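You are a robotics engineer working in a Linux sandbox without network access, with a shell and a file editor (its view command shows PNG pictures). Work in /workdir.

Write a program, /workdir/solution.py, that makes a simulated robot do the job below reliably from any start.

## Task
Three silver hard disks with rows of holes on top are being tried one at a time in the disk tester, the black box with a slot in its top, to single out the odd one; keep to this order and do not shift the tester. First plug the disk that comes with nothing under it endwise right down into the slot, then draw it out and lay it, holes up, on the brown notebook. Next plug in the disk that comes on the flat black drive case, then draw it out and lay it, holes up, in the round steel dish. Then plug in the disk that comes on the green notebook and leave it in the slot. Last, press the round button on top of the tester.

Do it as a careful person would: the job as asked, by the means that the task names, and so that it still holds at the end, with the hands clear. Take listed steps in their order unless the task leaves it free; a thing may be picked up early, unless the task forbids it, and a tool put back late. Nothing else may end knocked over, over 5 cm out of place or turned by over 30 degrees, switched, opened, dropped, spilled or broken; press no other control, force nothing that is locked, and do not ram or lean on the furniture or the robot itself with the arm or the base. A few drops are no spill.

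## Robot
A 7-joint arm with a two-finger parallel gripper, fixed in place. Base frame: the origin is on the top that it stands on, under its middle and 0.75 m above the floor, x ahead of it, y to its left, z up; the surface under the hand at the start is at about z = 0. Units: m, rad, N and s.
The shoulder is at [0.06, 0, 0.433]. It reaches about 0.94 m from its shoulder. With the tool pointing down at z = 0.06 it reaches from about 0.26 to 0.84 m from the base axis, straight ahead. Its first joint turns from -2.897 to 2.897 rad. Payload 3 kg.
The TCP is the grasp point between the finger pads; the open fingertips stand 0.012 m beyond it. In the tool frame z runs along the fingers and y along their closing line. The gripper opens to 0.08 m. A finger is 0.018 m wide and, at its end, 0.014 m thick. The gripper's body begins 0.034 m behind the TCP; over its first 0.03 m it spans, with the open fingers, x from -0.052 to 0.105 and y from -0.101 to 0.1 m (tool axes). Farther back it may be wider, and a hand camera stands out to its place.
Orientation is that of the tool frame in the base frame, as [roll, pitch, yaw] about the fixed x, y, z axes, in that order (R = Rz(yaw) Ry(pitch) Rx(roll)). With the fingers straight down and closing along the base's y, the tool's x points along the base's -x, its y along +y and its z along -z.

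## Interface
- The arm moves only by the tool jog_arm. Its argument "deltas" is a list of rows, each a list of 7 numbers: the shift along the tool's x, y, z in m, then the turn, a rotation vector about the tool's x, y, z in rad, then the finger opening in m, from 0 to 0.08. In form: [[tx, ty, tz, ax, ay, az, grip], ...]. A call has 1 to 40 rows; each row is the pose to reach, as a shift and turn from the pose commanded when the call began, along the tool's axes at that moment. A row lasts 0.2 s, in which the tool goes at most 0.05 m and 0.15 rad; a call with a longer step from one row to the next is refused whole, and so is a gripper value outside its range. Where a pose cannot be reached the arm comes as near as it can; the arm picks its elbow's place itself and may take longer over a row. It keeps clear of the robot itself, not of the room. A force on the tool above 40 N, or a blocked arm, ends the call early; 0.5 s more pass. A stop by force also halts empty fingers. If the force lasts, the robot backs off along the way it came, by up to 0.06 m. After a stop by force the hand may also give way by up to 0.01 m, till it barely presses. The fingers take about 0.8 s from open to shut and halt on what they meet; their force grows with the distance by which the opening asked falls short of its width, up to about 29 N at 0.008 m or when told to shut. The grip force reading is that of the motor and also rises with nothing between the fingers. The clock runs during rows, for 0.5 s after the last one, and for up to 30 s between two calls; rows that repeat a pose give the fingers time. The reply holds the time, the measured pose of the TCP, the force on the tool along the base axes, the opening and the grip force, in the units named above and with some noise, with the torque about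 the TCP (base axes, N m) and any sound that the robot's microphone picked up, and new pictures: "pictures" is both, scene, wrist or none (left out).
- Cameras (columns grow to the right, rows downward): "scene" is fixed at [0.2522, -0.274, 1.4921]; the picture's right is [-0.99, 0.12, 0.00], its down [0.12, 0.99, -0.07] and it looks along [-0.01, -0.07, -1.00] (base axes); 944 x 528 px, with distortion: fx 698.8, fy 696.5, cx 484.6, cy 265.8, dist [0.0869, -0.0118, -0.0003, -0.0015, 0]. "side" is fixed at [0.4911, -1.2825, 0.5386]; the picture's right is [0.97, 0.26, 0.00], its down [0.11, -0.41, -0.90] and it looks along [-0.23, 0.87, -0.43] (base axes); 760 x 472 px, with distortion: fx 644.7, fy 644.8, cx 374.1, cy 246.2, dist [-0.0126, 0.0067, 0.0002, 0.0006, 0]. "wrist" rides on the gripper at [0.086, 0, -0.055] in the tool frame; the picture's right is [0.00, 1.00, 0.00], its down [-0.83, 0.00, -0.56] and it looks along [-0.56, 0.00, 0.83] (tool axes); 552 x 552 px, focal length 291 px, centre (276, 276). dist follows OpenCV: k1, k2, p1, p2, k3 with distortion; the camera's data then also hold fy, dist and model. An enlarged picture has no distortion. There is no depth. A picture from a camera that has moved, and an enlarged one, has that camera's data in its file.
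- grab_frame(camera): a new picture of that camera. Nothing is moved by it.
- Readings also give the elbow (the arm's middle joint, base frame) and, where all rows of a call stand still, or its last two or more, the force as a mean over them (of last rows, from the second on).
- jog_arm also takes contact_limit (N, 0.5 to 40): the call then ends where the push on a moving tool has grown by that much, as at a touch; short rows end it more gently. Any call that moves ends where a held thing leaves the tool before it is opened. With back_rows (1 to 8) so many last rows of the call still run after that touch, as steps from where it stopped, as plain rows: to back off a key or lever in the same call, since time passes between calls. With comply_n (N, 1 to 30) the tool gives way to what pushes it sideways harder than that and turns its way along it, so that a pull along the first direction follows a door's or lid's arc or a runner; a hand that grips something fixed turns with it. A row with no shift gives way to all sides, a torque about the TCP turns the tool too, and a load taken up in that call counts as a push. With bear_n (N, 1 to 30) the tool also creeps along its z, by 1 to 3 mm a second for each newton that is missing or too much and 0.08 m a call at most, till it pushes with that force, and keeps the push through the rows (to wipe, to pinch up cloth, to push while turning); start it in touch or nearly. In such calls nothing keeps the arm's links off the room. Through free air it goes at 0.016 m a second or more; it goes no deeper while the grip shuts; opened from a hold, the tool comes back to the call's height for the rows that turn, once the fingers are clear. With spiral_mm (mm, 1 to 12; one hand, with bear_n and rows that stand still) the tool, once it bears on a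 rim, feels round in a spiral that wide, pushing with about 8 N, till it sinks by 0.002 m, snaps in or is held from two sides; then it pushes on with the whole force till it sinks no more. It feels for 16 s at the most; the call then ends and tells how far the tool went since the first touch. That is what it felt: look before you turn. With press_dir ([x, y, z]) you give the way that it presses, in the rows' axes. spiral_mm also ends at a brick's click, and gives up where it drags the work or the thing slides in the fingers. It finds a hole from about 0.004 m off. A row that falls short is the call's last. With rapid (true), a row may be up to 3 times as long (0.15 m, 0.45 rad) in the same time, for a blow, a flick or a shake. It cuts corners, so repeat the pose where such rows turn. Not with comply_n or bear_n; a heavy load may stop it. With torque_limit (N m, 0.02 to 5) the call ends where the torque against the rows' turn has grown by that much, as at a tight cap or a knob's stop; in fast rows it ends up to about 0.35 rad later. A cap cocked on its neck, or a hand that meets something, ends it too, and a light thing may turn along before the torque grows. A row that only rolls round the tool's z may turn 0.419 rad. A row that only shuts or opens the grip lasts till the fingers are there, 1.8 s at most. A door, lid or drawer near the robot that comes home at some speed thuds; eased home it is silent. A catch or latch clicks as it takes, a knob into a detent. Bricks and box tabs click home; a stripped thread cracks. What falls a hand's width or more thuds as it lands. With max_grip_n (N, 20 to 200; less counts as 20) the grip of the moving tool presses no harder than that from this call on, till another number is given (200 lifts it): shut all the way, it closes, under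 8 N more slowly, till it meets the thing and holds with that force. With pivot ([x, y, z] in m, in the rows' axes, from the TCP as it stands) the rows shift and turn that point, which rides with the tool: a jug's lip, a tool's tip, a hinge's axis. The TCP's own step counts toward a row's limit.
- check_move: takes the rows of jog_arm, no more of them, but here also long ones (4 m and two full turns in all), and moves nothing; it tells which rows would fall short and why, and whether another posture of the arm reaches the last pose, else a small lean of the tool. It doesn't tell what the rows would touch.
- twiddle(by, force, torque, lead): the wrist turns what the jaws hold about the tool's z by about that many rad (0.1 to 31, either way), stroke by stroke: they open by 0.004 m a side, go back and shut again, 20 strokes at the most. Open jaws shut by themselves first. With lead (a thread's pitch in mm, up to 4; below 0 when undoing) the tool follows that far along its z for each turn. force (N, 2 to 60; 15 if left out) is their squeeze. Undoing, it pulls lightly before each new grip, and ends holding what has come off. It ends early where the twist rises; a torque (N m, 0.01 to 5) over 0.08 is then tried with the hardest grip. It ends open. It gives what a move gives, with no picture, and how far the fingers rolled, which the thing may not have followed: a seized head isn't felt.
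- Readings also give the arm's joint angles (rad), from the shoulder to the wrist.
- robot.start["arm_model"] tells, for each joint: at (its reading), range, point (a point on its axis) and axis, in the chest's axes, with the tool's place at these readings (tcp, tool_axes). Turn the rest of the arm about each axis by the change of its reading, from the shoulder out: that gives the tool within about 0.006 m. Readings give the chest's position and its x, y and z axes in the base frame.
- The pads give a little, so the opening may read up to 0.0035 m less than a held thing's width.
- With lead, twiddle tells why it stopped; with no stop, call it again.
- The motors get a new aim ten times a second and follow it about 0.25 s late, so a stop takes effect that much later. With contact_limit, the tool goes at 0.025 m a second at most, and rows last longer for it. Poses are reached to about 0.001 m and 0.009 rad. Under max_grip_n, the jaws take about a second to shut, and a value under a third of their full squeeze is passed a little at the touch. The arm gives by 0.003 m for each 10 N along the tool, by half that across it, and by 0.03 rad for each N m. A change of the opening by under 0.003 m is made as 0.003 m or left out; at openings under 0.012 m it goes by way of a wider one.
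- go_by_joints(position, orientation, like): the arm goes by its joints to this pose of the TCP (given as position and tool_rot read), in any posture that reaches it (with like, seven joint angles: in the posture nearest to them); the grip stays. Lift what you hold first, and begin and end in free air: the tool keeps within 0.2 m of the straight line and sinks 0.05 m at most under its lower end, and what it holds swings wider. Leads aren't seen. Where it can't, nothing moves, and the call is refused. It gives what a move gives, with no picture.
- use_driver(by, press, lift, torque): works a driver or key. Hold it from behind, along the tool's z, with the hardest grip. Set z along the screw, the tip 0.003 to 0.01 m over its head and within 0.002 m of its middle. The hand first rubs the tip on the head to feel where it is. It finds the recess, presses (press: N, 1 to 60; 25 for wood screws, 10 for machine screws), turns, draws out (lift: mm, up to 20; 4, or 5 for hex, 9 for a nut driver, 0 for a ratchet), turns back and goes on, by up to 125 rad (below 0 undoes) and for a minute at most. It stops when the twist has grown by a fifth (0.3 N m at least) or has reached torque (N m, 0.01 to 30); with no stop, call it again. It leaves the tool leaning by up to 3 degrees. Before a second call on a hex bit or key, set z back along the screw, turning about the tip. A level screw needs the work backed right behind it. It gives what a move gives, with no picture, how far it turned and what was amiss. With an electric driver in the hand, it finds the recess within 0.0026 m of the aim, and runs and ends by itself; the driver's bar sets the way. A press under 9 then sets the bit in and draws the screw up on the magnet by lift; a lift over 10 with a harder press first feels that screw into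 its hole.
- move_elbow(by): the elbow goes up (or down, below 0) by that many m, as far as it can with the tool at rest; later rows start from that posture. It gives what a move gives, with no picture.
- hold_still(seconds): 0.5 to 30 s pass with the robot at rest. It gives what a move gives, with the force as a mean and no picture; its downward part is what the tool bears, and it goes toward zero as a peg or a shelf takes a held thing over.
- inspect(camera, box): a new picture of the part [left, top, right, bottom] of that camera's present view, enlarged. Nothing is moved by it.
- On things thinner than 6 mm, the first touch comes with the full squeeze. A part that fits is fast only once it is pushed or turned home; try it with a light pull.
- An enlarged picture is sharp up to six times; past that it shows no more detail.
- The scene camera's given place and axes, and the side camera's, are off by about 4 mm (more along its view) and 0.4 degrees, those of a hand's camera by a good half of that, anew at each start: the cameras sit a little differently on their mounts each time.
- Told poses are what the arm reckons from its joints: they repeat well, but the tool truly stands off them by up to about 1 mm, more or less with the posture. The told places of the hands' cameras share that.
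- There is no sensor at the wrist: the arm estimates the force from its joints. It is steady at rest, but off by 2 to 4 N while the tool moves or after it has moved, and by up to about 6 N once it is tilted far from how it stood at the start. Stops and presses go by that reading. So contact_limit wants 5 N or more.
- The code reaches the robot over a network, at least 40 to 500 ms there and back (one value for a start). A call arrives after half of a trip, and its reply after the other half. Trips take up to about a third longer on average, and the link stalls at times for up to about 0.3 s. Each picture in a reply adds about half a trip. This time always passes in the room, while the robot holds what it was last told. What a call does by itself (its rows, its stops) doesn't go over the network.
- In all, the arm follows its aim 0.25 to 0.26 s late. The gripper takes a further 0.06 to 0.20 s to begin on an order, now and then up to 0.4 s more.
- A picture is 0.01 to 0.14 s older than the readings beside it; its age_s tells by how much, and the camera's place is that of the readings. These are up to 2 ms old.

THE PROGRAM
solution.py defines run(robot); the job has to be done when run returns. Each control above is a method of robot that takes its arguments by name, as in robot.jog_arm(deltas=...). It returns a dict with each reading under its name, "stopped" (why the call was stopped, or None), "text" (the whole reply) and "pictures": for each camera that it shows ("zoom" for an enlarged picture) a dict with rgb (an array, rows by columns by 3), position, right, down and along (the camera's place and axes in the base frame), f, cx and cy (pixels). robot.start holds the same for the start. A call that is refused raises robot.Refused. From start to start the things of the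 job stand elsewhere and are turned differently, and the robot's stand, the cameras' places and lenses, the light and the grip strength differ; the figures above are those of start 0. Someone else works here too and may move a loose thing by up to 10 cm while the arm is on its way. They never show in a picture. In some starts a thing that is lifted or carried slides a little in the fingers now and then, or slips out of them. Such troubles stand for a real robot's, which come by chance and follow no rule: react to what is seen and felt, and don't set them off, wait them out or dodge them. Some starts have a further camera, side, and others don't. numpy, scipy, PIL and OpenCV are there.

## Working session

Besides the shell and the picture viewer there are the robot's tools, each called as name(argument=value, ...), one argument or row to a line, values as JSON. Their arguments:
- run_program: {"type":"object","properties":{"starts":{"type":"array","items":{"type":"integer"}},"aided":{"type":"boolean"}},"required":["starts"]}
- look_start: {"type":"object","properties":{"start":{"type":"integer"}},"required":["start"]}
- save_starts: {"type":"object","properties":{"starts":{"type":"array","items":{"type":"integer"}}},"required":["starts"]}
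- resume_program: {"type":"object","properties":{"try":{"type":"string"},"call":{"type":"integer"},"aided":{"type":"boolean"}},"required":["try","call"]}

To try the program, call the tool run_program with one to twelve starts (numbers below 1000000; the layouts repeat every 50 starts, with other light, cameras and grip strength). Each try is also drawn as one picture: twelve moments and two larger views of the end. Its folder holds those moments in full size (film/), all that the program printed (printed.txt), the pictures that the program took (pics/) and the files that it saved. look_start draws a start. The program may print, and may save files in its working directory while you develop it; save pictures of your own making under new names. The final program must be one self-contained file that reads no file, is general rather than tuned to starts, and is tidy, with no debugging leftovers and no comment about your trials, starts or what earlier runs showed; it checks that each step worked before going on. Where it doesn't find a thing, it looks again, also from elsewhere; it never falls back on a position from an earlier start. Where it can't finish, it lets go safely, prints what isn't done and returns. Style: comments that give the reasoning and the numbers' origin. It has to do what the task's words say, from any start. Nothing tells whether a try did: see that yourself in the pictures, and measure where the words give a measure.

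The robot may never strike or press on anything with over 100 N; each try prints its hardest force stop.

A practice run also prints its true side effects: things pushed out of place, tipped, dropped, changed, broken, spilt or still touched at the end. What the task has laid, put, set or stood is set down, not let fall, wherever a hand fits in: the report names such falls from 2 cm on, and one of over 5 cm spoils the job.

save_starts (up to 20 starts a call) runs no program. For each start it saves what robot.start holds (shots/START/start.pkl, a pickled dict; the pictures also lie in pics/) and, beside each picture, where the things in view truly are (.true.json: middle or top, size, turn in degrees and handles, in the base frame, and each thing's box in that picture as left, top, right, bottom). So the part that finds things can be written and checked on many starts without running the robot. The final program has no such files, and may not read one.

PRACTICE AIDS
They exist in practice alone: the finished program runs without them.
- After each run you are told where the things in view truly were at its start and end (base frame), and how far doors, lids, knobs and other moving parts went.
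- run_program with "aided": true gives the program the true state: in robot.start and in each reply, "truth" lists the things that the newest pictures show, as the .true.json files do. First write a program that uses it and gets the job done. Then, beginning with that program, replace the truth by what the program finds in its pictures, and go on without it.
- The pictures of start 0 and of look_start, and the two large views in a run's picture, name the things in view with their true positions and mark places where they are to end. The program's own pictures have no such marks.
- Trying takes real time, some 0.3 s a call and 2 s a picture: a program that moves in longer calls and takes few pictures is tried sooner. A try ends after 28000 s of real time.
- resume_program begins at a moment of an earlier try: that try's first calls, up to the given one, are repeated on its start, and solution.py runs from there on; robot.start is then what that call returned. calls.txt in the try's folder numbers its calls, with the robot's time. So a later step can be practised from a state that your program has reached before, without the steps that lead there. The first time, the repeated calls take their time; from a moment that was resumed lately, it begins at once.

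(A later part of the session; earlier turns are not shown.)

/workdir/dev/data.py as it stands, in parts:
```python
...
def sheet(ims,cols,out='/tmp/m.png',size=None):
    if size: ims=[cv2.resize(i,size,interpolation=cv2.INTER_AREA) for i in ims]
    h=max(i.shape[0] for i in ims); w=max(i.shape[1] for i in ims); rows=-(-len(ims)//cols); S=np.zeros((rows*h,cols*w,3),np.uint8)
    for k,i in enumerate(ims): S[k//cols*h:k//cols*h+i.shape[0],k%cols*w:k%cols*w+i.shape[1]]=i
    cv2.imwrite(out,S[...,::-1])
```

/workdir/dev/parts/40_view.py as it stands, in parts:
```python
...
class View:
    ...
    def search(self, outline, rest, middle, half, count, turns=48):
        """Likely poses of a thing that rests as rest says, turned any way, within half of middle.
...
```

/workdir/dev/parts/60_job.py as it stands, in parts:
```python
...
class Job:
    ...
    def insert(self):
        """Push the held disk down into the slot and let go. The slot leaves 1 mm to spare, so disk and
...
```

```bash
cd /workdir; for r in 1 3 4; do echo == $r; grep -a -B3 -A7 "TROUBLE.*slipped" runs/021_start$r/log.txt | cut -c1-190; done
```

```text
== 1
[ 56    54]    sight the first disk pic 34 0.94 moved 0.5 at [-144.8 -461.3    9.3] err [-0.4  0.1 -0.3] tilt 0.0/0
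[ 58    57]    lower False left 0.3 F 0.1
[ 60    60]    >> jog_arm stopped in row 5: the held thing left the tool; the commanded pose is now the measured one []
[ 60    60]    TROUBLE in pick : the disk slipped out of the fingers pic 34 scores []
[ 60    60]  recover
[ 63    64]   search the first disk wrist pic 35 [0.19, 0.88] -> [(0.88, [274.0, -157.0, 11.0], 'err [-0.4  0.9  0.6] tilt 0.1/0')]
[ 63    64]   sight the first disk pic 35 0.19 max 0.88 n2 moved 71.8 at [-140.5 -447.4   10.2] err [-0.4  0.9  0.6] tilt 0.0/0
[ 63    64]  plug the first disk
[ 63    64]   pick the first disk
[ 63    64]    grip [8]
[ 64    68]    travel [-139.6 -417.9   84.4] q [-0.9  0.5  0.4  2.6  2.4 -0.  -0.5] gap 50 
--
[160   194]    sight the first disk pic 58 0.96 moved 0.4 at [-143.7 -458.7   50.3] err [-1.3 -0.  -0.3] tilt 90.0/90
[162   197]    lower False left 0.2 F 0.7
[164   200]    >> jog_arm stopped in row 4: the held thing left the tool; the commanded pose is now the measured one []
[164   200]    TROUBLE in pick : the disk slipped out of the fingers pic 58 scores []
[164   200]  recover
[167   203]   search the first disk wrist pic 59 [0.4, 0.9] -> [(0.9, [212.0, -190.0, 11.0], 'err [0.9 0.4 1. ] tilt 0.1/0')]
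[167   203]   sight the first disk pic 59 0.40 max 0.90 n2 moved 181.4 at [-160.8 -514.8   10.6] err [0.9 0.4 1. ] tilt 0.0/0
[167   203]  lay the first disk the brown notebook
[167   203]   lies_on False 213.7 z -7.0 lean 0.0
[167   203]   pick the first disk
[167   203]    grip [9]
--
[293   379]    lower False left 0.5 F 0.2
[296   382]    look pic 90 0.94 in hand [ 0.3 -0.3  0.1] [ 0.2 -0.1 -0.1] err [-0.9  0.2 -0. ] tilt 89.8/90
[297   384]   >> jog_arm stopped in row 3: the held thing left the tool; the commanded pose is now the measured one []
[297   384]   TROUBLE in travel : the disk slipped out of the fingers pic 90 scores []
[297   384]  recover
[300   388]   search the second disk wrist pic 91 [0.3, 0.93] -> [(0.93, [285.0, -209.0, 51.0], 'err [-0.8  0.2 -0.5] tilt 90.2/90')]
[300   388]   sight the second disk pic 91 0.30 max 0.93 n2 moved 70.4 at [ -95.6 -476.9   50.1] err [-0.8  0.2 -0.5] tilt 90.0/90
[300   388]  lay the second disk the dish
[300   388]   lies_on False 601.3 z 18.5 lean 90.0
[300   388]   pick the second disk
[300   388]    grip [0]
--
[340   438]    look pic 102 0.93 in hand [0.1 0.4 0.7] [ 0.1  0.  -0.7] err [-0.1  0.1 -2. ] tilt 0.2/0
[340   438]   put_aside
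[343   446]    >> go_by_joints the held thing left the tool; the commanded pose is now the measured one []
[343   446]    TROUBLE in travel : the disk slipped out of the fingers pic 102 scores []
[343   446]  recover
[346   450]   search the third disk wrist pic 103 [0.19, 0.84] -> [(0.84, [440.0, -425.0, 17.0], 'err [ 0.3 -0.2  0.2] tilt 0.8/0')]
[346   450]   sight the third disk pic 103 0.19 max 0.84 n2 moved 188.5 at [ 166.9 -519.1   16.9] err [ 0.2 -0.2  0.3] tilt 0.0/0
[346   450]  plug the third disk
[346   450]   pick the third disk
[346   450]    grip [0]
[348   454]    travel [ 180.9 -541.1   92.4] q [-1.   0.9 -0.   1.6  0.5  1.2  0.5] gap 95 
== 3
[139   191]    look pic 41 0.98 in hand [-0.3  0.5 -0.1] [ 0.1 -0.1  0.1] err [ 0.9  0.6 -0.6] tilt 0.1/0
[139   191]   put_aside
[140   193]    >> jog_arm stopped in row 2: the held thing left the tool; the commanded pose is now the measured one []
[140   193]    TROUBLE in travel : the disk slipped out of the fingers pic 41 scores []
[140   193]  recover
[143   196]   search the second disk wrist pic 42 [0.4, 0.98] -> [(0.98, [384.0, -327.0, 26.0], 'err [ 0.2  0.7 -0.1] tilt 0.1/0')]
[143   196]   sight the second disk pic 42 0.40 max 0.98 n2 moved 55.0 at [  52.8 -497.1   27.1] err [ 0.2  0.7 -0.1] tilt 0.0/0
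[143   196]  plug the second disk
[143   196]   pick the second disk
[143   196]    grip [0]
[144   199]    travel [  50.6 -523.5  103.7] q [-1.   0.6 -0.   2.3  1.1  0.7  0.4] gap 105 
--
[152   207]    look pic 45 0.98 in hand [0.  0.2 0.6] [ 0.1  0.2 -0.3] err [ 0.4  0.5 -0.5] tilt 0.2/0
[152   207]   put_aside
[153   210]    >> jog_arm stopped in row 2: the held thing left the tool; the commanded pose is now the measured one []
[153   210]    TROUBLE in travel : the disk slipped out of the fingers pic 45 scores []
[153   210]  recover
[156   213]   search the second disk wrist pic 46 [0.35, 0.98] -> [(0.98, [371.0, -337.0, 26.0], 'err [ 0.2  0.3 -0.2] tilt 0.1/0')]
[156   213]   sight the second disk pic 46 0.35 max 0.98 n2 moved 61.9 at [  50.7 -512.9   27. ] err [ 0.2  0.3 -0.2] tilt 0.0/0
[156   213]  plug the second disk
[156   213]   pick the second disk
[156   213]    grip [0]
[157   216]    travel [  54.1 -539.2  103.6] q [-1.   0.6 -0.   2.2  0.9  0.8  0.4] gap 104 
--
[165   224]    look pic 49 0.98 in hand [0.  0.4 0. ] [ 0.2 -0.1  0.2] err [ 0.8 -0.   0.5] tilt 0.1/0
[165   224]   put_aside
[167   229]    >> go_by_joints the held thing left the tool; the commanded pose is now the measured one []
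[167   229]    TROUBLE in travel : the disk slipped out of the fingers pic 49 scores []
[167   229]  recover
[170   233]   search the second disk wrist pic 50 [0.25, 0.98] -> [(0.98, [335.0, -317.0, 26.0], 'err [ 0.6  0.7 -0.2] tilt 0.1/0')]
[170   233]   sight the second disk pic 50 0.25 max 0.98 n2 moved 107.0 at [  10.6 -524.4   27. ] err [ 0.6  0.7 -0.2] tilt 0.0/0
[170   233]  plug the second disk
[170   233]   pick the second disk
[170   233]    grip [0]
[171   236]    travel [  11.9 -550.2  102.9] q [-1.1  0.5 -0.   2.4  0.9  0.8  0.4] gap 104 
== 4
[132   168]    sight the second disk pic 40 0.97 moved 0.4 at [  40.4 -490.9   27.8] err [-0.8 -0.8 -0.2] tilt 0.0/0
[135   172]    lower False left -0.2 F 4.2
[137   175]    >> jog_arm stopped in row 4: the held thing left the tool; the commanded pose is now the measured one []
[137   175]    TROUBLE in pick : the disk slipped out of the fingers pic 40 scores []
[137   175]  recover
[140   178]   search the second disk wrist pic 41 [0.42, 0.93] -> [(0.93, [389.0, -319.0, 27.0], 'err [-0.2 -1.   0.6] tilt 0.2/0')]
[140   178]   sight the second disk pic 41 0.42 max 0.93 n2 moved 43.7 at [  41.  -490.6   28.6] err [-0.2 -1.   0.6] tilt 0.0/0
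[140   178]  plug the second disk
[140   178]   pick the second disk
[140   178]    grip [0]
[141   180]    travel [  40.5 -516.8  104.4] q [-1.   0.6  0.   2.3  1.   0.7  0.4] gap 105 
```

```bash
cd /workdir; cat > dev/slides.py <<'EOF'
import re,sys
for f in sys.argv[1:]:
    print('==',f); g=None; last=None
    for l in open(f):
        if 'grip [' in l: g=l.split()[-1]; last=None
        m=re.search(r'in hand \[(.*?)\] \[(.*?)\]',l)
        if m:
            v=[float(x) for x in (m[1]+' '+m[2]).split()]
            if max(abs(a-b) for a,b in zip(v,last or [0]*6))>1.6: print(l[:11],'grip',g,'first' if last is None else '     ',v,l.split('pic')[1][:9])
            last=v
        if 'TROUBLE' in l: print(l[:11],'grip',g,l[11:].strip()[:100])
EOF
python3 dev/slides.py runs/021_start*/log.txt; grep -a ">>" runs/021_start1/log.txt | cut -c1-200; sed -n 1,12p runs/021_start1/calls.txt | cut -c1-250
```

```text
== runs/021_start1/log.txt
[ 60    60] grip [8] TROUBLE in pick : the disk slipped out of the fingers pic 34 scores []
[ 73    78] grip [8] first [-55.6, -0.0, -10.3, -0.0, 26.7, 0.2]  38 0.96 
[144   171] grip [1] first [-1.8, 0.4, 0.9, -0.2, 1.0, 0.2]  54 0.90 
[164   200] grip [0] TROUBLE in pick : the disk slipped out of the fingers pic 58 scores []
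[180   223] grip [9] first [28.1, -0.7, 48.7, 0.3, 179.7, -0.3]  62 0.98 
[297   384] grip [0] TROUBLE in travel : the disk slipped out of the fingers pic 90 scores []
[317   410] grip [0]       [0.5, -0.5, 1.1, -0.3, -1.8, -0.3]  96 0.97 
[343   446] grip [0] TROUBLE in travel : the disk slipped out of the fingers pic 102 scores []
== runs/021_start3/log.txt
[ 91   121] grip [1] first [1.8, 0.1, -0.3, 0.0, -0.3, 0.0]  29 0.95 
[140   193] grip [0] TROUBLE in travel : the disk slipped out of the fingers pic 41 scores []
[153   210] grip [0] TROUBLE in travel : the disk slipped out of the fingers pic 45 scores []
[167   229] grip [0] TROUBLE in travel : the disk slipped out of the fingers pic 49 scores []
[289   406] grip [0]       [0.0, 0.8, 0.3, -0.2, -1.9, -0.4]  78 0.96 
== runs/021_start4/log.txt
[ 36    38] grip [0] first [0.2, 0.2, 1.3, -0.0, -3.3, -0.1]  18 0.98 
[137   175] grip [0] TROUBLE in pick : the disk slipped out of the fingers pic 40 scores []
[155   198] grip [0]       [1.3, 0.1, 3.0, -0.0, -3.5, -0.2]  45 0.95 
[177   236] grip [1] TROUBLE in pick : the second disk does not stay put pic 50 scores []
[191   260] grip [1] TROUBLE in pick : the second disk does not stay put pic 54 scores []
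[204   282] grip [1] TROUBLE in pick : the second disk does not stay put pic 58 scores []
[219   307] grip [1] TROUBLE in pick : the second disk does not stay put pic 62 scores []
[233   332] grip [1] TROUBLE in pick : the second disk does not stay put pic 66 scores []
[279   405] grip [0] TROUBLE in choose_grip : there is no room to take the second disk pic 76 scores []
[ 60    60]    >> jog_arm stopped in row 5: the held thing left the tool; the commanded pose is now the measured one []
[ 69    73]    >> jog_arm stopped in row 7: the force on the tool passed its limit at 40 N (the readings are from after the stop); the commanded pose is now the measured one []
[164   200]    >> jog_arm stopped in row 4: the held thing left the tool; the commanded pose is now the measured one []
[297   384]   >> jog_arm stopped in row 3: the held thing left the tool; the commanded pose is now the measured one []
[343   446]    >> go_by_joints the held thing left the tool; the commanded pose is now the measured one []
[427   568]    >> jog_arm stopped in row 7: the force on the tool changed by as much as was asked; the commanded pose now lies on the row's line, as far along as the tool got ['heard: click']
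1 0.1 s grab_frame
2 1.6 s inspect
3 1.9 s grab_frame
4 2.5 s inspect
5 2.9 s inspect
6 3.2 s inspect
7 3.5 s inspect
8 3.9 s inspect
9 4.2 s inspect
10 4.7 s grab_frame
11 5.4 s inspect
12 5.7 s grab_frame
```

```bash
cd /workdir; grep -a -A75 "^\[2[0-3][0-9].*pick the second" runs/021_start4/log.txt | cut -c1-170 | tail -60
```

```text
[219   307]    search the second disk wrist pic 62 [0.45, 0.38, 0.36, 0.41, 0.36, 0.52, 0.34, 0.45, 0.3, 0.28, 0.29] -> [(0.52, [281.0, -76.0, 64.0], 'err [ -9.  -62.   5
[219   307]    sight the second disk pic 62 0.45 max 0.52 n11 moved 121.5 at [-207.  -392.4   66.1] err [ -9.  -62.   55.3] tilt 81.8/0 <<<
[219   307]    TROUBLE in pick : the second disk does not stay put pic 62 scores []
[219   307]  recover
[221   311]  plug the second disk
[221   311]   pick the second disk
[221   311]    grip [1]
[224   316]    travel [-196.6 -398.   163.6] q [ 1.1  1.3 -1.4  2.8  1.4  1.9 -0.4] gap 63 
[225   316]    search the second disk wrist pic 63 [0.45, 0.63, 0.59, 0.38, 0.36, 0.35, 0.33, 0.3, 0.41, 0.3, 0.29] -> [(0.63, [300.0, -91.0, 40.0], 'err [ 12.3 -68.3  32
[225   316]    sight the second disk pic 63 0.45 max 0.63 n11 moved 137.2 at [-182.8 -389.9   42.3] err [ 12.3 -68.3  32.1] tilt 88.1/0 <<<
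[225   316]    grip [1]
[227   322]    travel [-180.7 -381.   140.6] q [ 1.7  1.3 -1.2  2.8  1.3  1.2 -1.7] gap 103 
[228   322]    search the second disk wrist pic 64 [0.53, 0.53, 0.36, 0.37, 0.43, 0.36, 0.43, 0.49, 0.27, 0.31, 0.27] -> [(0.53, [240.0, -76.0, 47.0], 'err [-47.  -55.2  
[228   322]    sight the second disk pic 64 0.53 max 0.53 n11 moved 86.4 at [-236.1 -421.9   49.3] err [-47.  -55.2  39. ] tilt 86.6/0 <<<
[228   322]    grip [1]
[229   326]    travel [-232.3 -412.6  148.3] q [ 1.8  1.5 -1.2  2.9  1.4  1.5 -1.3] gap 46 
[230   326]    search the second disk wrist pic 65 [0.36, 0.72, 0.58, 0.5, 0.4, 0.36, 0.33, 0.32, 0.32, 0.31, 0.49] -> [(0.72, [260.0, -68.0, 62.0], 'err [-29.9 -53.5  54
[230   326]    sight the second disk pic 65 0.36 max 0.72 n11 moved 105.0 at [-227.6 -402.    64.1] err [-29.9 -53.5  54.1] tilt 90.0/0 <<<
[230   326]    grip [1]
[232   332]    travel [-219.6 -403.5  162.7] q [ 1.3  1.5 -1.4  2.9  1.5  1.9 -0.3] gap 41 
[233   332]    search the second disk wrist pic 66 [0.56, 0.58, 0.36, 0.36, 0.36, 0.46, 0.32, 0.36, 0.3, 0.31, 0.34] -> [(0.58, [292.0, -76.0, 61.0], 'err [  3.9 -53.1  5
[233   332]    sight the second disk pic 66 0.56 max 0.58 n11 moved 135.2 at [-199.1 -384.8   63.3] err [  3.9 -53.1  53.3] tilt 90.0/0 <<<
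[233   332]    TROUBLE in pick : the second disk does not stay put pic 66 scores []
[233   332]  recover
[235   336]  plug the second disk
[235   336]   pick the second disk
[235   336]    grip [1]
[238   341]    travel [-199.1 -377.   162.7] q [ 1.9  1.4 -1.2  2.9  1.4  1.3 -1.6] gap 89 
[239   341]    search the second disk wrist pic 67 [0.47, 0.66, 0.62, 0.45, 0.36, 0.36, 0.37, 0.35, 0.44, 0.31, 0.29] -> [(0.66, [248.0, -206.0, 47.0], 'err [-19.1  71.  
[239   341]    sight the second disk pic 67 0.47 max 0.66 n11 moved 181.7 at [-139.3 -508.9   49.2] err [-19.1  71.   47.2] tilt 90.3/0 <<<
[239   341]    grip [1]
[241   346]    travel [-131.1 -506.4  147.9] q [ 1.   1.4 -1.3  2.6  1.2  1.4 -1.5] gap 126 
[242   346]    search the second disk wrist pic 68 [0.25, 0.92] -> [(0.92, [273.0, -272.0, 11.0], 'err [0.3 0.6 1.1] tilt 0.4/0')]
[242   346]    sight the second disk pic 68 0.25 max 0.92 n2 moved 180.6 at [ -75.2 -538.9   13.1] err [0.3 0.6 1.1] tilt 0.0/0
[242   346]    grip [0]
[246   354]    travel [ -57.7 -558.9   89.4] q [-1.   0.5 -0.   2.4  0.5  0.9  0.2] gap 90 
[247   354]    sight the second disk pic 69 0.94 moved 1.7 at [ -74.4 -540.    12.2] err [ 0.1 -0.7  0.2] tilt 0.0/0
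[249   356]    sight the second disk pic 70 0.96 moved 0.3 at [ -74.3 -540.    12. ] err [ 0.2 -0.9  0. ] tilt 0.0/0
[251   359]    lower False left -0.3 F 4.0
[254   362]    look pic 71 0.98 in hand [-0.1 -0.4  0.7] [ 0.2  0.2 -0.2] err [-0.9 -1.4 -1.1] tilt 0.2/0
[254   362]   put_aside
[260   375]    travel [-117.3 -481.3  144.4] q [ 1.2  1.2 -0.7  2.7  2.4 -0.  -0.1] gap 52 carry Ymin -481 Xmax 115 zmax 204
[260   375]    set_down
[261   375]     look pic 72 0.93 in hand [ 0.3 -0.1  1.9] [ 0.2  0.2 -0.2] err [-0.1 -1.1 -0. ] tilt 89.9/90
[263   379]     lower True left 8.0 F 0.4
[264   379]     look pic 73 0.93 in hand [-0.1  0.2  2.3] [ 0.2 -0.1 -0.3] err [ 0.2 -2.  -0.3] tilt 90.3/90
[265   380]   pick the second disk
[265   380]    grip [1]
[270   389]    travel [-106.8 -492.5  151.8] q [-0.8  0.2 -0.   2.7  0.5  0.7  0.2] gap 112 
[271   389]    search the second disk wrist pic 74 [0.64, 0.69, 0.64, 0.56, 0.56, 0.36, 0.37, 0.33, 0.38, 0.26, 0.29] -> [(0.69, [245.0, -93.0, 67.0], 'err [-42.  -72.8  
[271   389]    sight the second disk pic 74 0.64 max 0.69 n11 moved 217.9 at [-220.3 -430.4   69.5] err [-41.9 -72.7  59.5] tilt 90.0/0 <<<
[271   389]    grip [1]
[273   395]    travel [-216.6 -423.5  168.1] q [-0.5 -0.   0.2  3.  -0.5  0.6 -0.2] gap 48 
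[274   395]    search the second disk wrist pic 75 [0.37, 0.64, 0.47, 0.43, 0.45, 0.42, 0.41, 0.33, 0.7, 0.35, 0.31] -> [(0.7, [267.0, -85.0, 49.0], 'err [-26.2 -61.5  41
[274   395]    sight the second disk pic 75 0.37 max 0.70 n11 moved 107.9 at [-210.3 -409.5   51.4] err [-26.2 -61.5  41.3] tilt 89.3/0 <<<
[274   395]    grip [0]
[278   405]    travel [-204.9 -410.8  147.5] q [-0.7  0.3  0.   2.7  0.5  1.  -3. ] gap 66 
[279   405]    search the second disk wrist pic 76 [0.36, 0.64, 0.54, 0.48, 0.32, 0.56, 0.45, 0.4, 0.42, 0.34] -> [(0.64, [310.0, -90.0, -6.0], 'err [ 13.8 -74.1 -14.4] t
[279   405]    sight the second disk pic 76 0.36 max 0.64 n10 moved 191.9 at [-176.4 -382.3   -3.7] err [ 13.8 -74.1 -14.4] tilt 156.4/0 <<<
[279   405]    TROUBLE in choose_grip : there is no room to take the second disk pic 76 scores []
```

```bash
cd /workdir; awk -F'[][]' '{split($2,a," "); if (a[1]>=140 && a[1]<=178) print}' runs/021_start4/log.txt | cut -c1-230; ls runs/021_start4/pics | sed -n 85,100p
```

```text
[140   178]   search the second disk wrist pic 41 [0.42, 0.93] -> [(0.93, [389.0, -319.0, 27.0], 'err [-0.2 -1.   0.6] tilt 0.2/0')]
[140   178]   sight the second disk pic 41 0.42 max 0.93 n2 moved 43.7 at [  41.  -490.6   28.6] err [-0.2 -1.   0.6] tilt 0.0/0
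[140   178]  plug the second disk
[140   178]   pick the second disk
[140   178]    grip [0]
[141   180]    travel [  40.5 -516.8  104.4] q [-1.   0.6  0.   2.3  1.   0.7  0.4] gap 105 
[142   180]    sight the second disk pic 42 0.94 moved 0.8 at [  40.7 -490.5   28. ] err [-0.3 -0.8 -0. ] tilt 0.0/0
[144   182]    sight the second disk pic 43 0.97 moved 0.4 at [  40.8 -490.7   27.7] err [-0.4 -1.  -0.3] tilt 0.0/0
[146   185]    lower False left 0.1 F 3.3
[149   188]    look pic 44 0.97 in hand [0.  0.3 0.7] [ 0.1  0.4 -0.1] err [-1.  -1.  -0.8] tilt 0.1/0
[149   188]   put_aside
[154   198]    travel [-117.2 -482.   143.9] q [ 1.2  1.2 -0.7  2.7  2.4 -0.1 -0.1] gap 52 carry Ymin -491 Xmax -27 zmax 188
[154   198]    set_down
[155   198]     look pic 45 0.95 in hand [1.3 0.1 3. ] [-0.  -3.5 -0.2] err [-0.3 -1.5 -0. ] tilt 94.0/94
[157   202]     lower True left 8.1 F 0.7
[158   202]     look pic 46 0.95 in hand [ 0.8 -0.1  3.4] [-0.1 -3.6 -0.3] err [ 0.1 -2.1 -0.2] tilt 89.8/90
[159   204]   pick the second disk
[159   204]    grip [1]
[164   214]    travel [-106.7 -492.1  151.9] q [-0.8  0.2 -0.   2.7  0.5  0.7  0.2] gap 112 
[165   214]    search the second disk wrist pic 47 [0.65, 0.7, 0.64, 0.5, 0.5, 0.51, 0.4, 0.33, 0.32, 0.26] -> [(0.7, [245.0, -92.0, 66.0], 'err [-42.4 -71.2  57.9] tilt 92.5/0 <<<')]
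[165   214]    sight the second disk pic 47 0.65 max 0.70 n10 moved 218.2 at [-221.7 -429.5   67.6] err [-42.4 -71.2  57.9] tilt 92.5/0 <<<
[165   214]    grip [1]
[170   225]    travel [-217.9 -424.2  166.5] q [ 1.8  1.5 -1.3  2.9  1.4  1.5 -1.4] gap 44 
[171   225]    search the second disk wrist pic 48 [0.44, 0.72, 0.76, 0.59, 0.39, 0.32, 0.32, 0.34, 0.34, 0.36, 0.37] -> [(0.76, [263.0, -76.0, 46.0], 'err [-27.  -61.4  38.4] tilt 90.4/0 <<<')]
[171   225]    sight the second disk pic 48 0.44 max 0.76 n11 moved 109.6 at [-219.8 -405.3   48.4] err [-27.1 -61.5  38.4] tilt 90.0/0 <<<
[171   225]    grip [1]
[173   230]    travel [-212.4 -408.8  147.5] q [ 1.2  1.3 -1.3  2.9  1.6  1.7 -0.3] gap 44 
[174   230]    search the second disk wrist pic 49 [0.45, 0.63, 0.59, 0.42, 0.35, 0.36, 0.35, 0.41, 0.3, 0.4, 0.3] -> [(0.63, [289.0, -83.0, 40.0], 'err [  1.2 -60.9  31.4] tilt 87.8/0 <<<')]
[174   230]    sight the second disk pic 49 0.45 max 0.63 n11 moved 130.3 at [-196.  -392.5   41.6] err [  1.2 -60.9  31.4] tilt 87.8/0 <<<
[174   230]    grip [1]
[176   236]    travel [-193.3 -383.5  140. ] q [ 1.7  1.3 -1.2  2.8  1.3  1.2 -1.7] gap 93 
[177   236]    search the second disk wrist pic 50 [0.42, 0.47, 0.4, 0.36, 0.34, 0.49, 0.27, 0.5, 0.53, 0.29, 0.27] -> [(0.53, [292.0, -75.0, 50.0], 'err [  1.7 -60.8  41.1] tilt 83.6/0 <<<')]
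[177   236]    sight the second disk pic 50 0.42 max 0.53 n11 moved 116.0 at [-200.2 -384.4   51.7] err [  1.7 -60.8  41.1] tilt 83.6/0 <<<
[177   236]    TROUBLE in pick : the second disk does not stay put pic 50 scores []
[177   236]  recover
157_wrist.json
157_wrist.png
166_wrist.json
166_wrist.png
168_wrist.json
168_wrist.png
170_wrist.json
170_wrist.png
176_wrist.json
176_wrist.png
183_wrist.json
183_wrist.png
186_wrist.json
186_wrist.png
194_wrist.json
194_wrist.png
```

```bash
cd /workdir; ls runs/021_start4/pics/*.png | wc -l; ls runs/021_start4/pics/*.png | sed 's#.*/##' | tr '\n' ' '; cat runs/021_start4/pics/166_wrist.json | head -c 900; python3 - <<'EOF'
import sys; sys.path.insert(0,'/workdir/dev'); from data import *
fs=sorted(glob.glob('/workdir/runs/021_start4/pics/*.png'))
ims=[cv2.imread(fs[i])[...,::-1] for i in (45,46,47,48,49,50)]
print([f[-13:] for f in fs[45:51]])
sheet(ims,3)
EOF
```

```text
79
000_scene.png 000_side.png 000_wrist.png 001_scene.png 002_zoom.png 003_scene.png 004_zoom.png 005_zoom.png 006_zoom.png 007_scene.png 008_zoom.png 009_scene.png 010_zoom.png 013_wrist.png 016_wrist.png 022_wrist.png 026_wrist.png 029_wrist.png 033_wrist.png 035_wrist.png 041_wrist.png 052_wrist.png 057_wrist.png 065_wrist.png 068_wrist.png 074_wrist.png 082_wrist.png 084_wrist.png 100_wrist.png 102_wrist.png 103_wrist.png 107_wrist.png 113_wrist.png 116_wrist.png 124_wrist.png 126_wrist.png 132_wrist.png 140_wrist.png 143_wrist.png 147_wrist.png 151_wrist.png 155_wrist.png 157_wrist.png 166_wrist.png 168_wrist.png 170_wrist.png 176_wrist.png 183_wrist.png 186_wrist.png 194_wrist.png 201_wrist.png 205_wrist.png 208_wrist.png 215_wrist.png 218_wrist.png 220_wrist.png 224_wrist.png 229_wrist.png 233_wrist.png 235_wrist.png 238_wrist.png 244_wrist.png 247_wrist.png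 250_wrist.png 255_wrist.png 261_wrist.png 265_wrist.png 267_wrist.png 270_wrist.png 277_wrist.png 280_wrist.png 285_wrist.png 287_wrist.png 293_wrist.png 300_wrist.png 304_wrist.png 311_wrist.png 314_wrist.png 320_wrist.png {"position": [0.3951, -0.3125, 0.2111], "right": [0.7135, -0.7006, -0.0012], "down": [-0.6999, -0.7128, -0.0455], "along": [0.031, 0.0333, -0.999], "f": 290.7, "cx": 276.0, "cy": 276.0, "age_s": 0.121}['170_wrist.png', '176_wrist.png', '183_wrist.png', '186_wrist.png', '194_wrist.png', '201_wrist.png']
```

View /tmp/m.png

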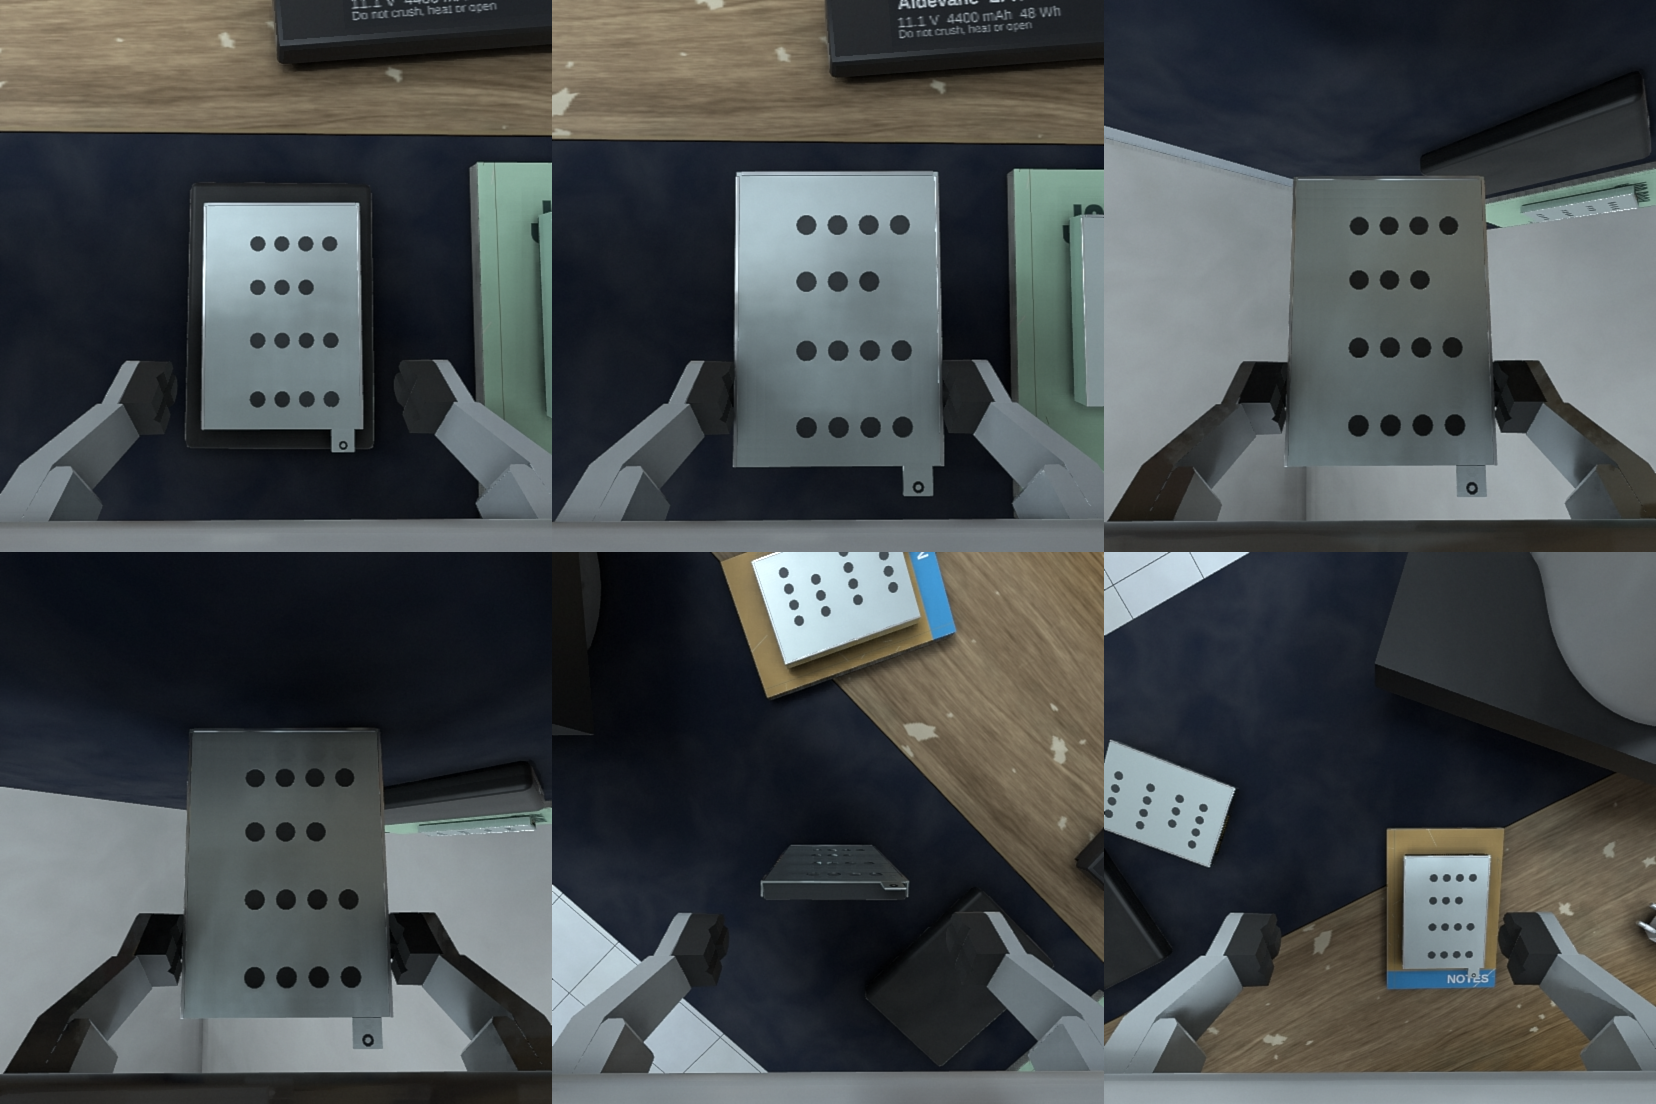

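```bash
cd /workdir; awk -F'[][]' '{split($2,a," "); if (a[1]<=100 || (a[1]>=167 && a[1]<=205)) print}' runs/021_start1/log.txt | cut -c1-200
```

```text
[  0     0]  survey
[  0     0]   find the tester
[  2     0]    search the tester scene pic 2 [0.83] -> [(0.83, [690.0, 59.0, 0.0], 'err [-2.3  2.2 35.4] <<<')]
[  9     0]   search a row of three disks scene pic 9 [0.83, 0.95, 0.74, 0.72, 0.41, 0.34, 0.39] -> [(0.95, [506.0, -436.0, 10.0], 'err [-3.8  2.3 -6.7] tilt 0.6/0 <<<'), (0.74, [281.0, -209.0, 5.0], 
[  9     0]   find the brown notebook
[ 11     0]    search the brown notebook scene pic 11 [0.83, 0.95, 0.74, 0.72, 0.41, 0.34, 0.39, 0.98] -> [(0.98, [382.0, -60.0, -2.0], 'err [-1.1  2.7 -2.3]')]
[ 11     0]   find the dish
[ 15     0]    search the dish scene pic 15 [0.83, 0.95, 0.74, 0.72, 0.41, 0.34, 0.39, 0.98, 0.21, 0.21, 0.23] -> []
[ 15     0]    park
[ 17    11]     travel [-445.7 -201.3  359.9] q [ 0.9 -0.8  0.   2.9  0.   1.  -0.4] gap 55 
[ 22    11]    search the dish scene pic 20 [0.72, 0.41, 0.34, 0.39, 0.98, 0.21, 0.21, 0.23, 0.2, 0.21, 0.23, 0.14] -> []
[ 27    11]    search the dish side pic 25 [0.98, 0.21, 0.21, 0.23, 0.2, 0.21, 0.23, 0.14, 0.74, 0.32, 0.25, 0.29] -> [(0.74, [870.0, -72.0, -1.0], 'err [ 5.4 -1.9 -1.5] <<<')]
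[ 27    11]  calibrate
[ 30    20]   travel [ -99.5 -505.8   95.6] q [-1.   0.4 -0.   2.7  1.3  0.7  0.1] gap 44 
[ 31    20]   sight the first disk pic 26 0.83 max 0.98 n20 moved 4.3 at [ -96.4 -480.4   12.6] err [-0.6  1.1  3. ] tilt 0.0/0
[ 32    22]   travel [ -77.7 -498.8   98.6] q [-0.9  0.5 -0.   2.5  0.5  0.8  0.1] gap 101 
[ 33    22]   sight the first disk pic 27 0.91 moved 0.6 at [ -95.9 -480.7   12.7] err [-0.4  0.5  3.1] tilt 0.0/0
[ 36    28]   travel [-115.3 -460.9   98.3] q [-0.9  0.5  0.3  2.5  2.4 -0.2 -1.5] gap 49 
[ 37    28]   sight the first disk pic 28 0.91 moved 2.4 at [ -97.9 -479.6   12.2] err [-1.   2.8  2.6] tilt 0.0/0
[ 39    33]   travel [ -77.7 -459.4   97.1] q [-0.9  0.6  0.3  2.4  2.5 -0.2  0. ] gap 118 
[ 40    33]   sight the first disk pic 29 0.90 moved 3.1 at [ -95.  -478.6   12. ] err [1.7 1.4 2.4] tilt 0.0/0
[ 43    38]   travel [-113.5 -496.9   98.1] q [-2.1  0.7  0.8  2.7  2.4  0.2 -0.6] gap 53 
[ 44    38]   sight the first disk pic 30 0.91 moved 1.7 at [ -96.4 -479.    12.8] err [0.4 2.2 3.2] tilt 0.0/0
[ 44    38]   mount 5 [0.1 0.1 3. ] [0.03, 0.25, -0.07]
[ 44    38]  plug the first disk
[ 44    38]   pick the first disk
[ 44    38]    grip [0]
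[ 47    43]    travel [ -96.6 -505.    88.6] q [-1.   0.4 -0.   2.7  1.3  0.7  0.1] gap 43 
[ 48    43]    sight the first disk pic 31 0.92 moved 3.7 at [ -95.7 -480.3    9.4] err [-0.   0.6 -0.2] tilt 0.0/0
[ 50    45]    search the first disk wrist pic 32 [0.17, 0.95] -> [(0.95, [262.0, -164.0, 9.0], 'err [-0.1 -0.1 -0.6] tilt 0.1/0')]
[ 50    45]    sight the first disk pic 32 0.17 max 0.95 n2 moved 55.7 at [-144.4 -461.3    9. ] err [-0.1 -0.1 -0.6] tilt 0.0/0
[ 50    45]    grip [8]
[ 53    53]    travel [-142.7 -431.4   83. ] q [-0.9  0.5  0.4  2.6  2.4 -0.  -0.5] gap 40 
[ 54    53]    sight the first disk pic 33 0.91 moved 0.8 at [-144.6 -461.1    9.6] err [-0.1  0.1  0. ] tilt 0.0/0
[ 56    54]    sight the first disk pic 34 0.94 moved 0.5 at [-144.8 -461.3    9.3] err [-0.4  0.1 -0.3] tilt 0.0/0
[ 58    57]    lower False left 0.3 F 0.1
[ 60    60]    >> jog_arm stopped in row 5: the held thing left the tool; the commanded pose is now the measured one []
[ 60    60]    TROUBLE in pick : the disk slipped out of the fingers pic 34 scores []
[ 60    60]  recover
[ 63    64]   search the first disk wrist pic 35 [0.19, 0.88] -> [(0.88, [274.0, -157.0, 11.0], 'err [-0.4  0.9  0.6] tilt 0.1/0')]
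[ 63    64]   sight the first disk pic 35 0.19 max 0.88 n2 moved 71.8 at [-140.5 -447.4   10.2] err [-0.4  0.9  0.6] tilt 0.0/0
[ 63    64]  plug the first disk
[ 63    64]   pick the first disk
[ 63    64]    grip [8]
[ 64    68]    travel [-139.6 -417.9   84.4] q [-0.9  0.5  0.4  2.6  2.4 -0.  -0.5] gap 50 
[ 65    68]    sight the first disk pic 36 0.91 moved 0.6 at [-140.8 -447.5    9.7] err [-0.8  1.   0.1] tilt 0.0/0
[ 67    70]    sight the first disk pic 37 0.94 moved 0.6 at [-140.6 -447.4    9.2] err [-0.5  0.9 -0.4] tilt 0.0/0
[ 69    73]    >> jog_arm stopped in row 7: the force on the tool passed its limit at 40 N (the readings are from after the stop); the commanded pose is now the measured one []
[ 69    73]    lower True left -0.1 F 0.6
[ 73    78]    look pic 38 0.96 in hand [-55.6  -0.  -10.3] [-0.  26.7  0.2] err [ 0.1  0.3 -0.2] tilt 0.2/0
[ 73    78]   put_aside
[ 76    84]    travel [-174.4 -453.4   79.7] q [-1.   0.6  0.4  2.6  2.4 -0.2 -2. ] gap 35 carry Ymin -463 Xmax -90 zmax 93
[ 76    84]    set_down
[ 77    84]     look pic 39 0.97 in hand [-56.9   0.4 -10.7] [-0.  26.8  0.3] err [-0.1  0.3 -0.6] tilt 0.3/0
[ 79    88]     lower True left 7.9 F 0.3
[ 80    88]     look pic 40 0.97 in hand [-56.6   0.4 -10.5] [-0.  26.9  0.2] err [-0.1  0.6 -0.5] tilt 0.1/0
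[ 81    90]   pick the first disk
[ 81    90]    grip [0]
[ 86    99]    travel [-120.  -467.3   84.5] q [-0.8  0.5  0.   2.6  0.2  0.7  0. ] gap 87 
[ 87    99]    sight the first disk pic 41 0.93 moved 1.0 at [-144.5 -460.9    9.6] err [-0.6  0.1 -0. ] tilt 0.0/0
[ 89   100]    sight the first disk pic 42 0.96 moved 0.8 at [-144.5 -460.6    8.9] err [-0.4  0.4 -0.7] tilt 0.0/0
[ 91   103]    lower False left -0.2 F -0.5
[ 94   106]    look pic 43 0.98 in hand [-0.4  0.2  0.3] [-0.2  0.2 -0.3] err [-0.5  0.1 -1.2] tilt 0.5/0
[ 94   106]   put_aside
[100   118]    travel [-142.  -451.   141.3] q [-0.3  0.3  0.   2.7 -0.8  1.  -3.2] gap 86 carry Ymin -485 Xmax -135 zmax 152
[100   118]    set_down
[167   203]   search the first disk wrist pic 59 [0.4, 0.9] -> [(0.9, [212.0, -190.0, 11.0], 'err [0.9 0.4 1. ] tilt 0.1/0')]
[167   203]   sight the first disk pic 59 0.40 max 0.90 n2 moved 181.4 at [-160.8 -514.8   10.6] err [0.9 0.4 1. ] tilt 0.0/0
[167   203]  lay the first disk the brown notebook
[167   203]   lies_on False 213.7 z -7.0 lean 0.0
[167   203]   pick the first disk
[167   203]    grip [9]
[172   215]    travel [-154.7 -489.1   86.1] q [-0.6  0.4 -0.   2.8 -1.2  0.6  0. ] gap 36 
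[173   215]    sight the first disk pic 60 0.93 moved 1.8 at [-161.7 -515.6    9.5] err [-0.3  0.5 -0.1] tilt 0.0/0
[175   216]    sight the first disk pic 61 0.96 moved 0.8 at [-161.7 -515.6    8.7] err [-0.3  0.5 -0.9] tilt 0.0/0
[177   220]    lower False left 0.0 F 3.2
[180   223]    look pic 62 0.98 in hand [28.1 -0.7 48.7] [  0.3 179.7  -0.3] err [ 0.5  0.1 -0.3] tilt 0.4/0
[180   223]   put_aside
[182   228]    travel [ -99.6 -453.2   80.7] q [-0.5  0.5  0.   2.6 -1.2  0.7 -0.1] gap 73 carry Ymin -453 Xmax -100 zmax 81
[182   228]    set_down
[183   228]     look pic 63 0.98 in hand [28.3 -0.5 49.1] [  0.3 179.7  -0.3] err [ 0.1  0.8 -0.8] tilt 0.1/0
[187   234]     lower True left 7.5 F 1.5
[188   234]     look pic 64 0.97 in hand [27.8 -0.6 49.3] [  0.4 179.6  -0.4] err [ 0.3  0.2 -1.1] tilt 0.4/0
[189   235]   pick the first disk
[189   235]    grip [0]
[194   244]    travel [ -99.6 -504.7   84. ] q [-1.   0.4  0.   2.7  1.3  0.7  0.1] gap 39 
[195   244]    sight the first disk pic 65 0.92 moved 0.9 at [ -99.4 -479.1    9.5] err [ 0.2  0.2 -0.1] tilt 0.0/0
[197   245]    sight the first disk pic 66 0.96 moved 0.7 at [ -99.8 -479.3    8.9] err [-0.2  0.3 -0.7] tilt 0.0/0
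[199   249]    lower False left 0.4 F 1.0
[202   252]    look pic 67 0.98 in hand [-0.3  0.   0.4] [-0.2  0.1  0.1] err [-0.2  0.6 -1.2] tilt 0.2/0
[204   256]   travel [ -11.7 -288.4  121.5] q [-0.5  0.5 -0.   2.4  1.   0.8  0.4] gap 105 carry Ymin -288 Xmax -12 zmax 122
[205   256]   look pic 68 0.97 in hand [-0.5  0.4  0.5] [-0.1 -0.1  0.2] err [-0.2 -0.6 -1.8] tilt 0.3/0
[205   256]   sight the brown notebook pic 68 0.94 moved 4.1 at [-129.1 -304.3   -2. ] err [ 0.7 -0.9 -1.6]
```

```bash
cd /workdir; python3 - <<'EOF'
import sys; sys.path.insert(0,'/workdir/dev'); from data import *
fs=sorted(glob.glob('/workdir/runs/021_start1/pics/*.png'))
fs=[f for f in fs if int(f.split('/')[-1][:3]) in (3,4,5,6,12,19)]
print([f[-13:] for f in fs])
sheet([cv2.imread(f)[...,::-1] for f in fs],3,size=(560,330))
EOF
```

```text
['003_scene.png', '/004_zoom.png', '/005_zoom.png', '/006_zoom.png', '012_scene.png', '019_scene.png']
```

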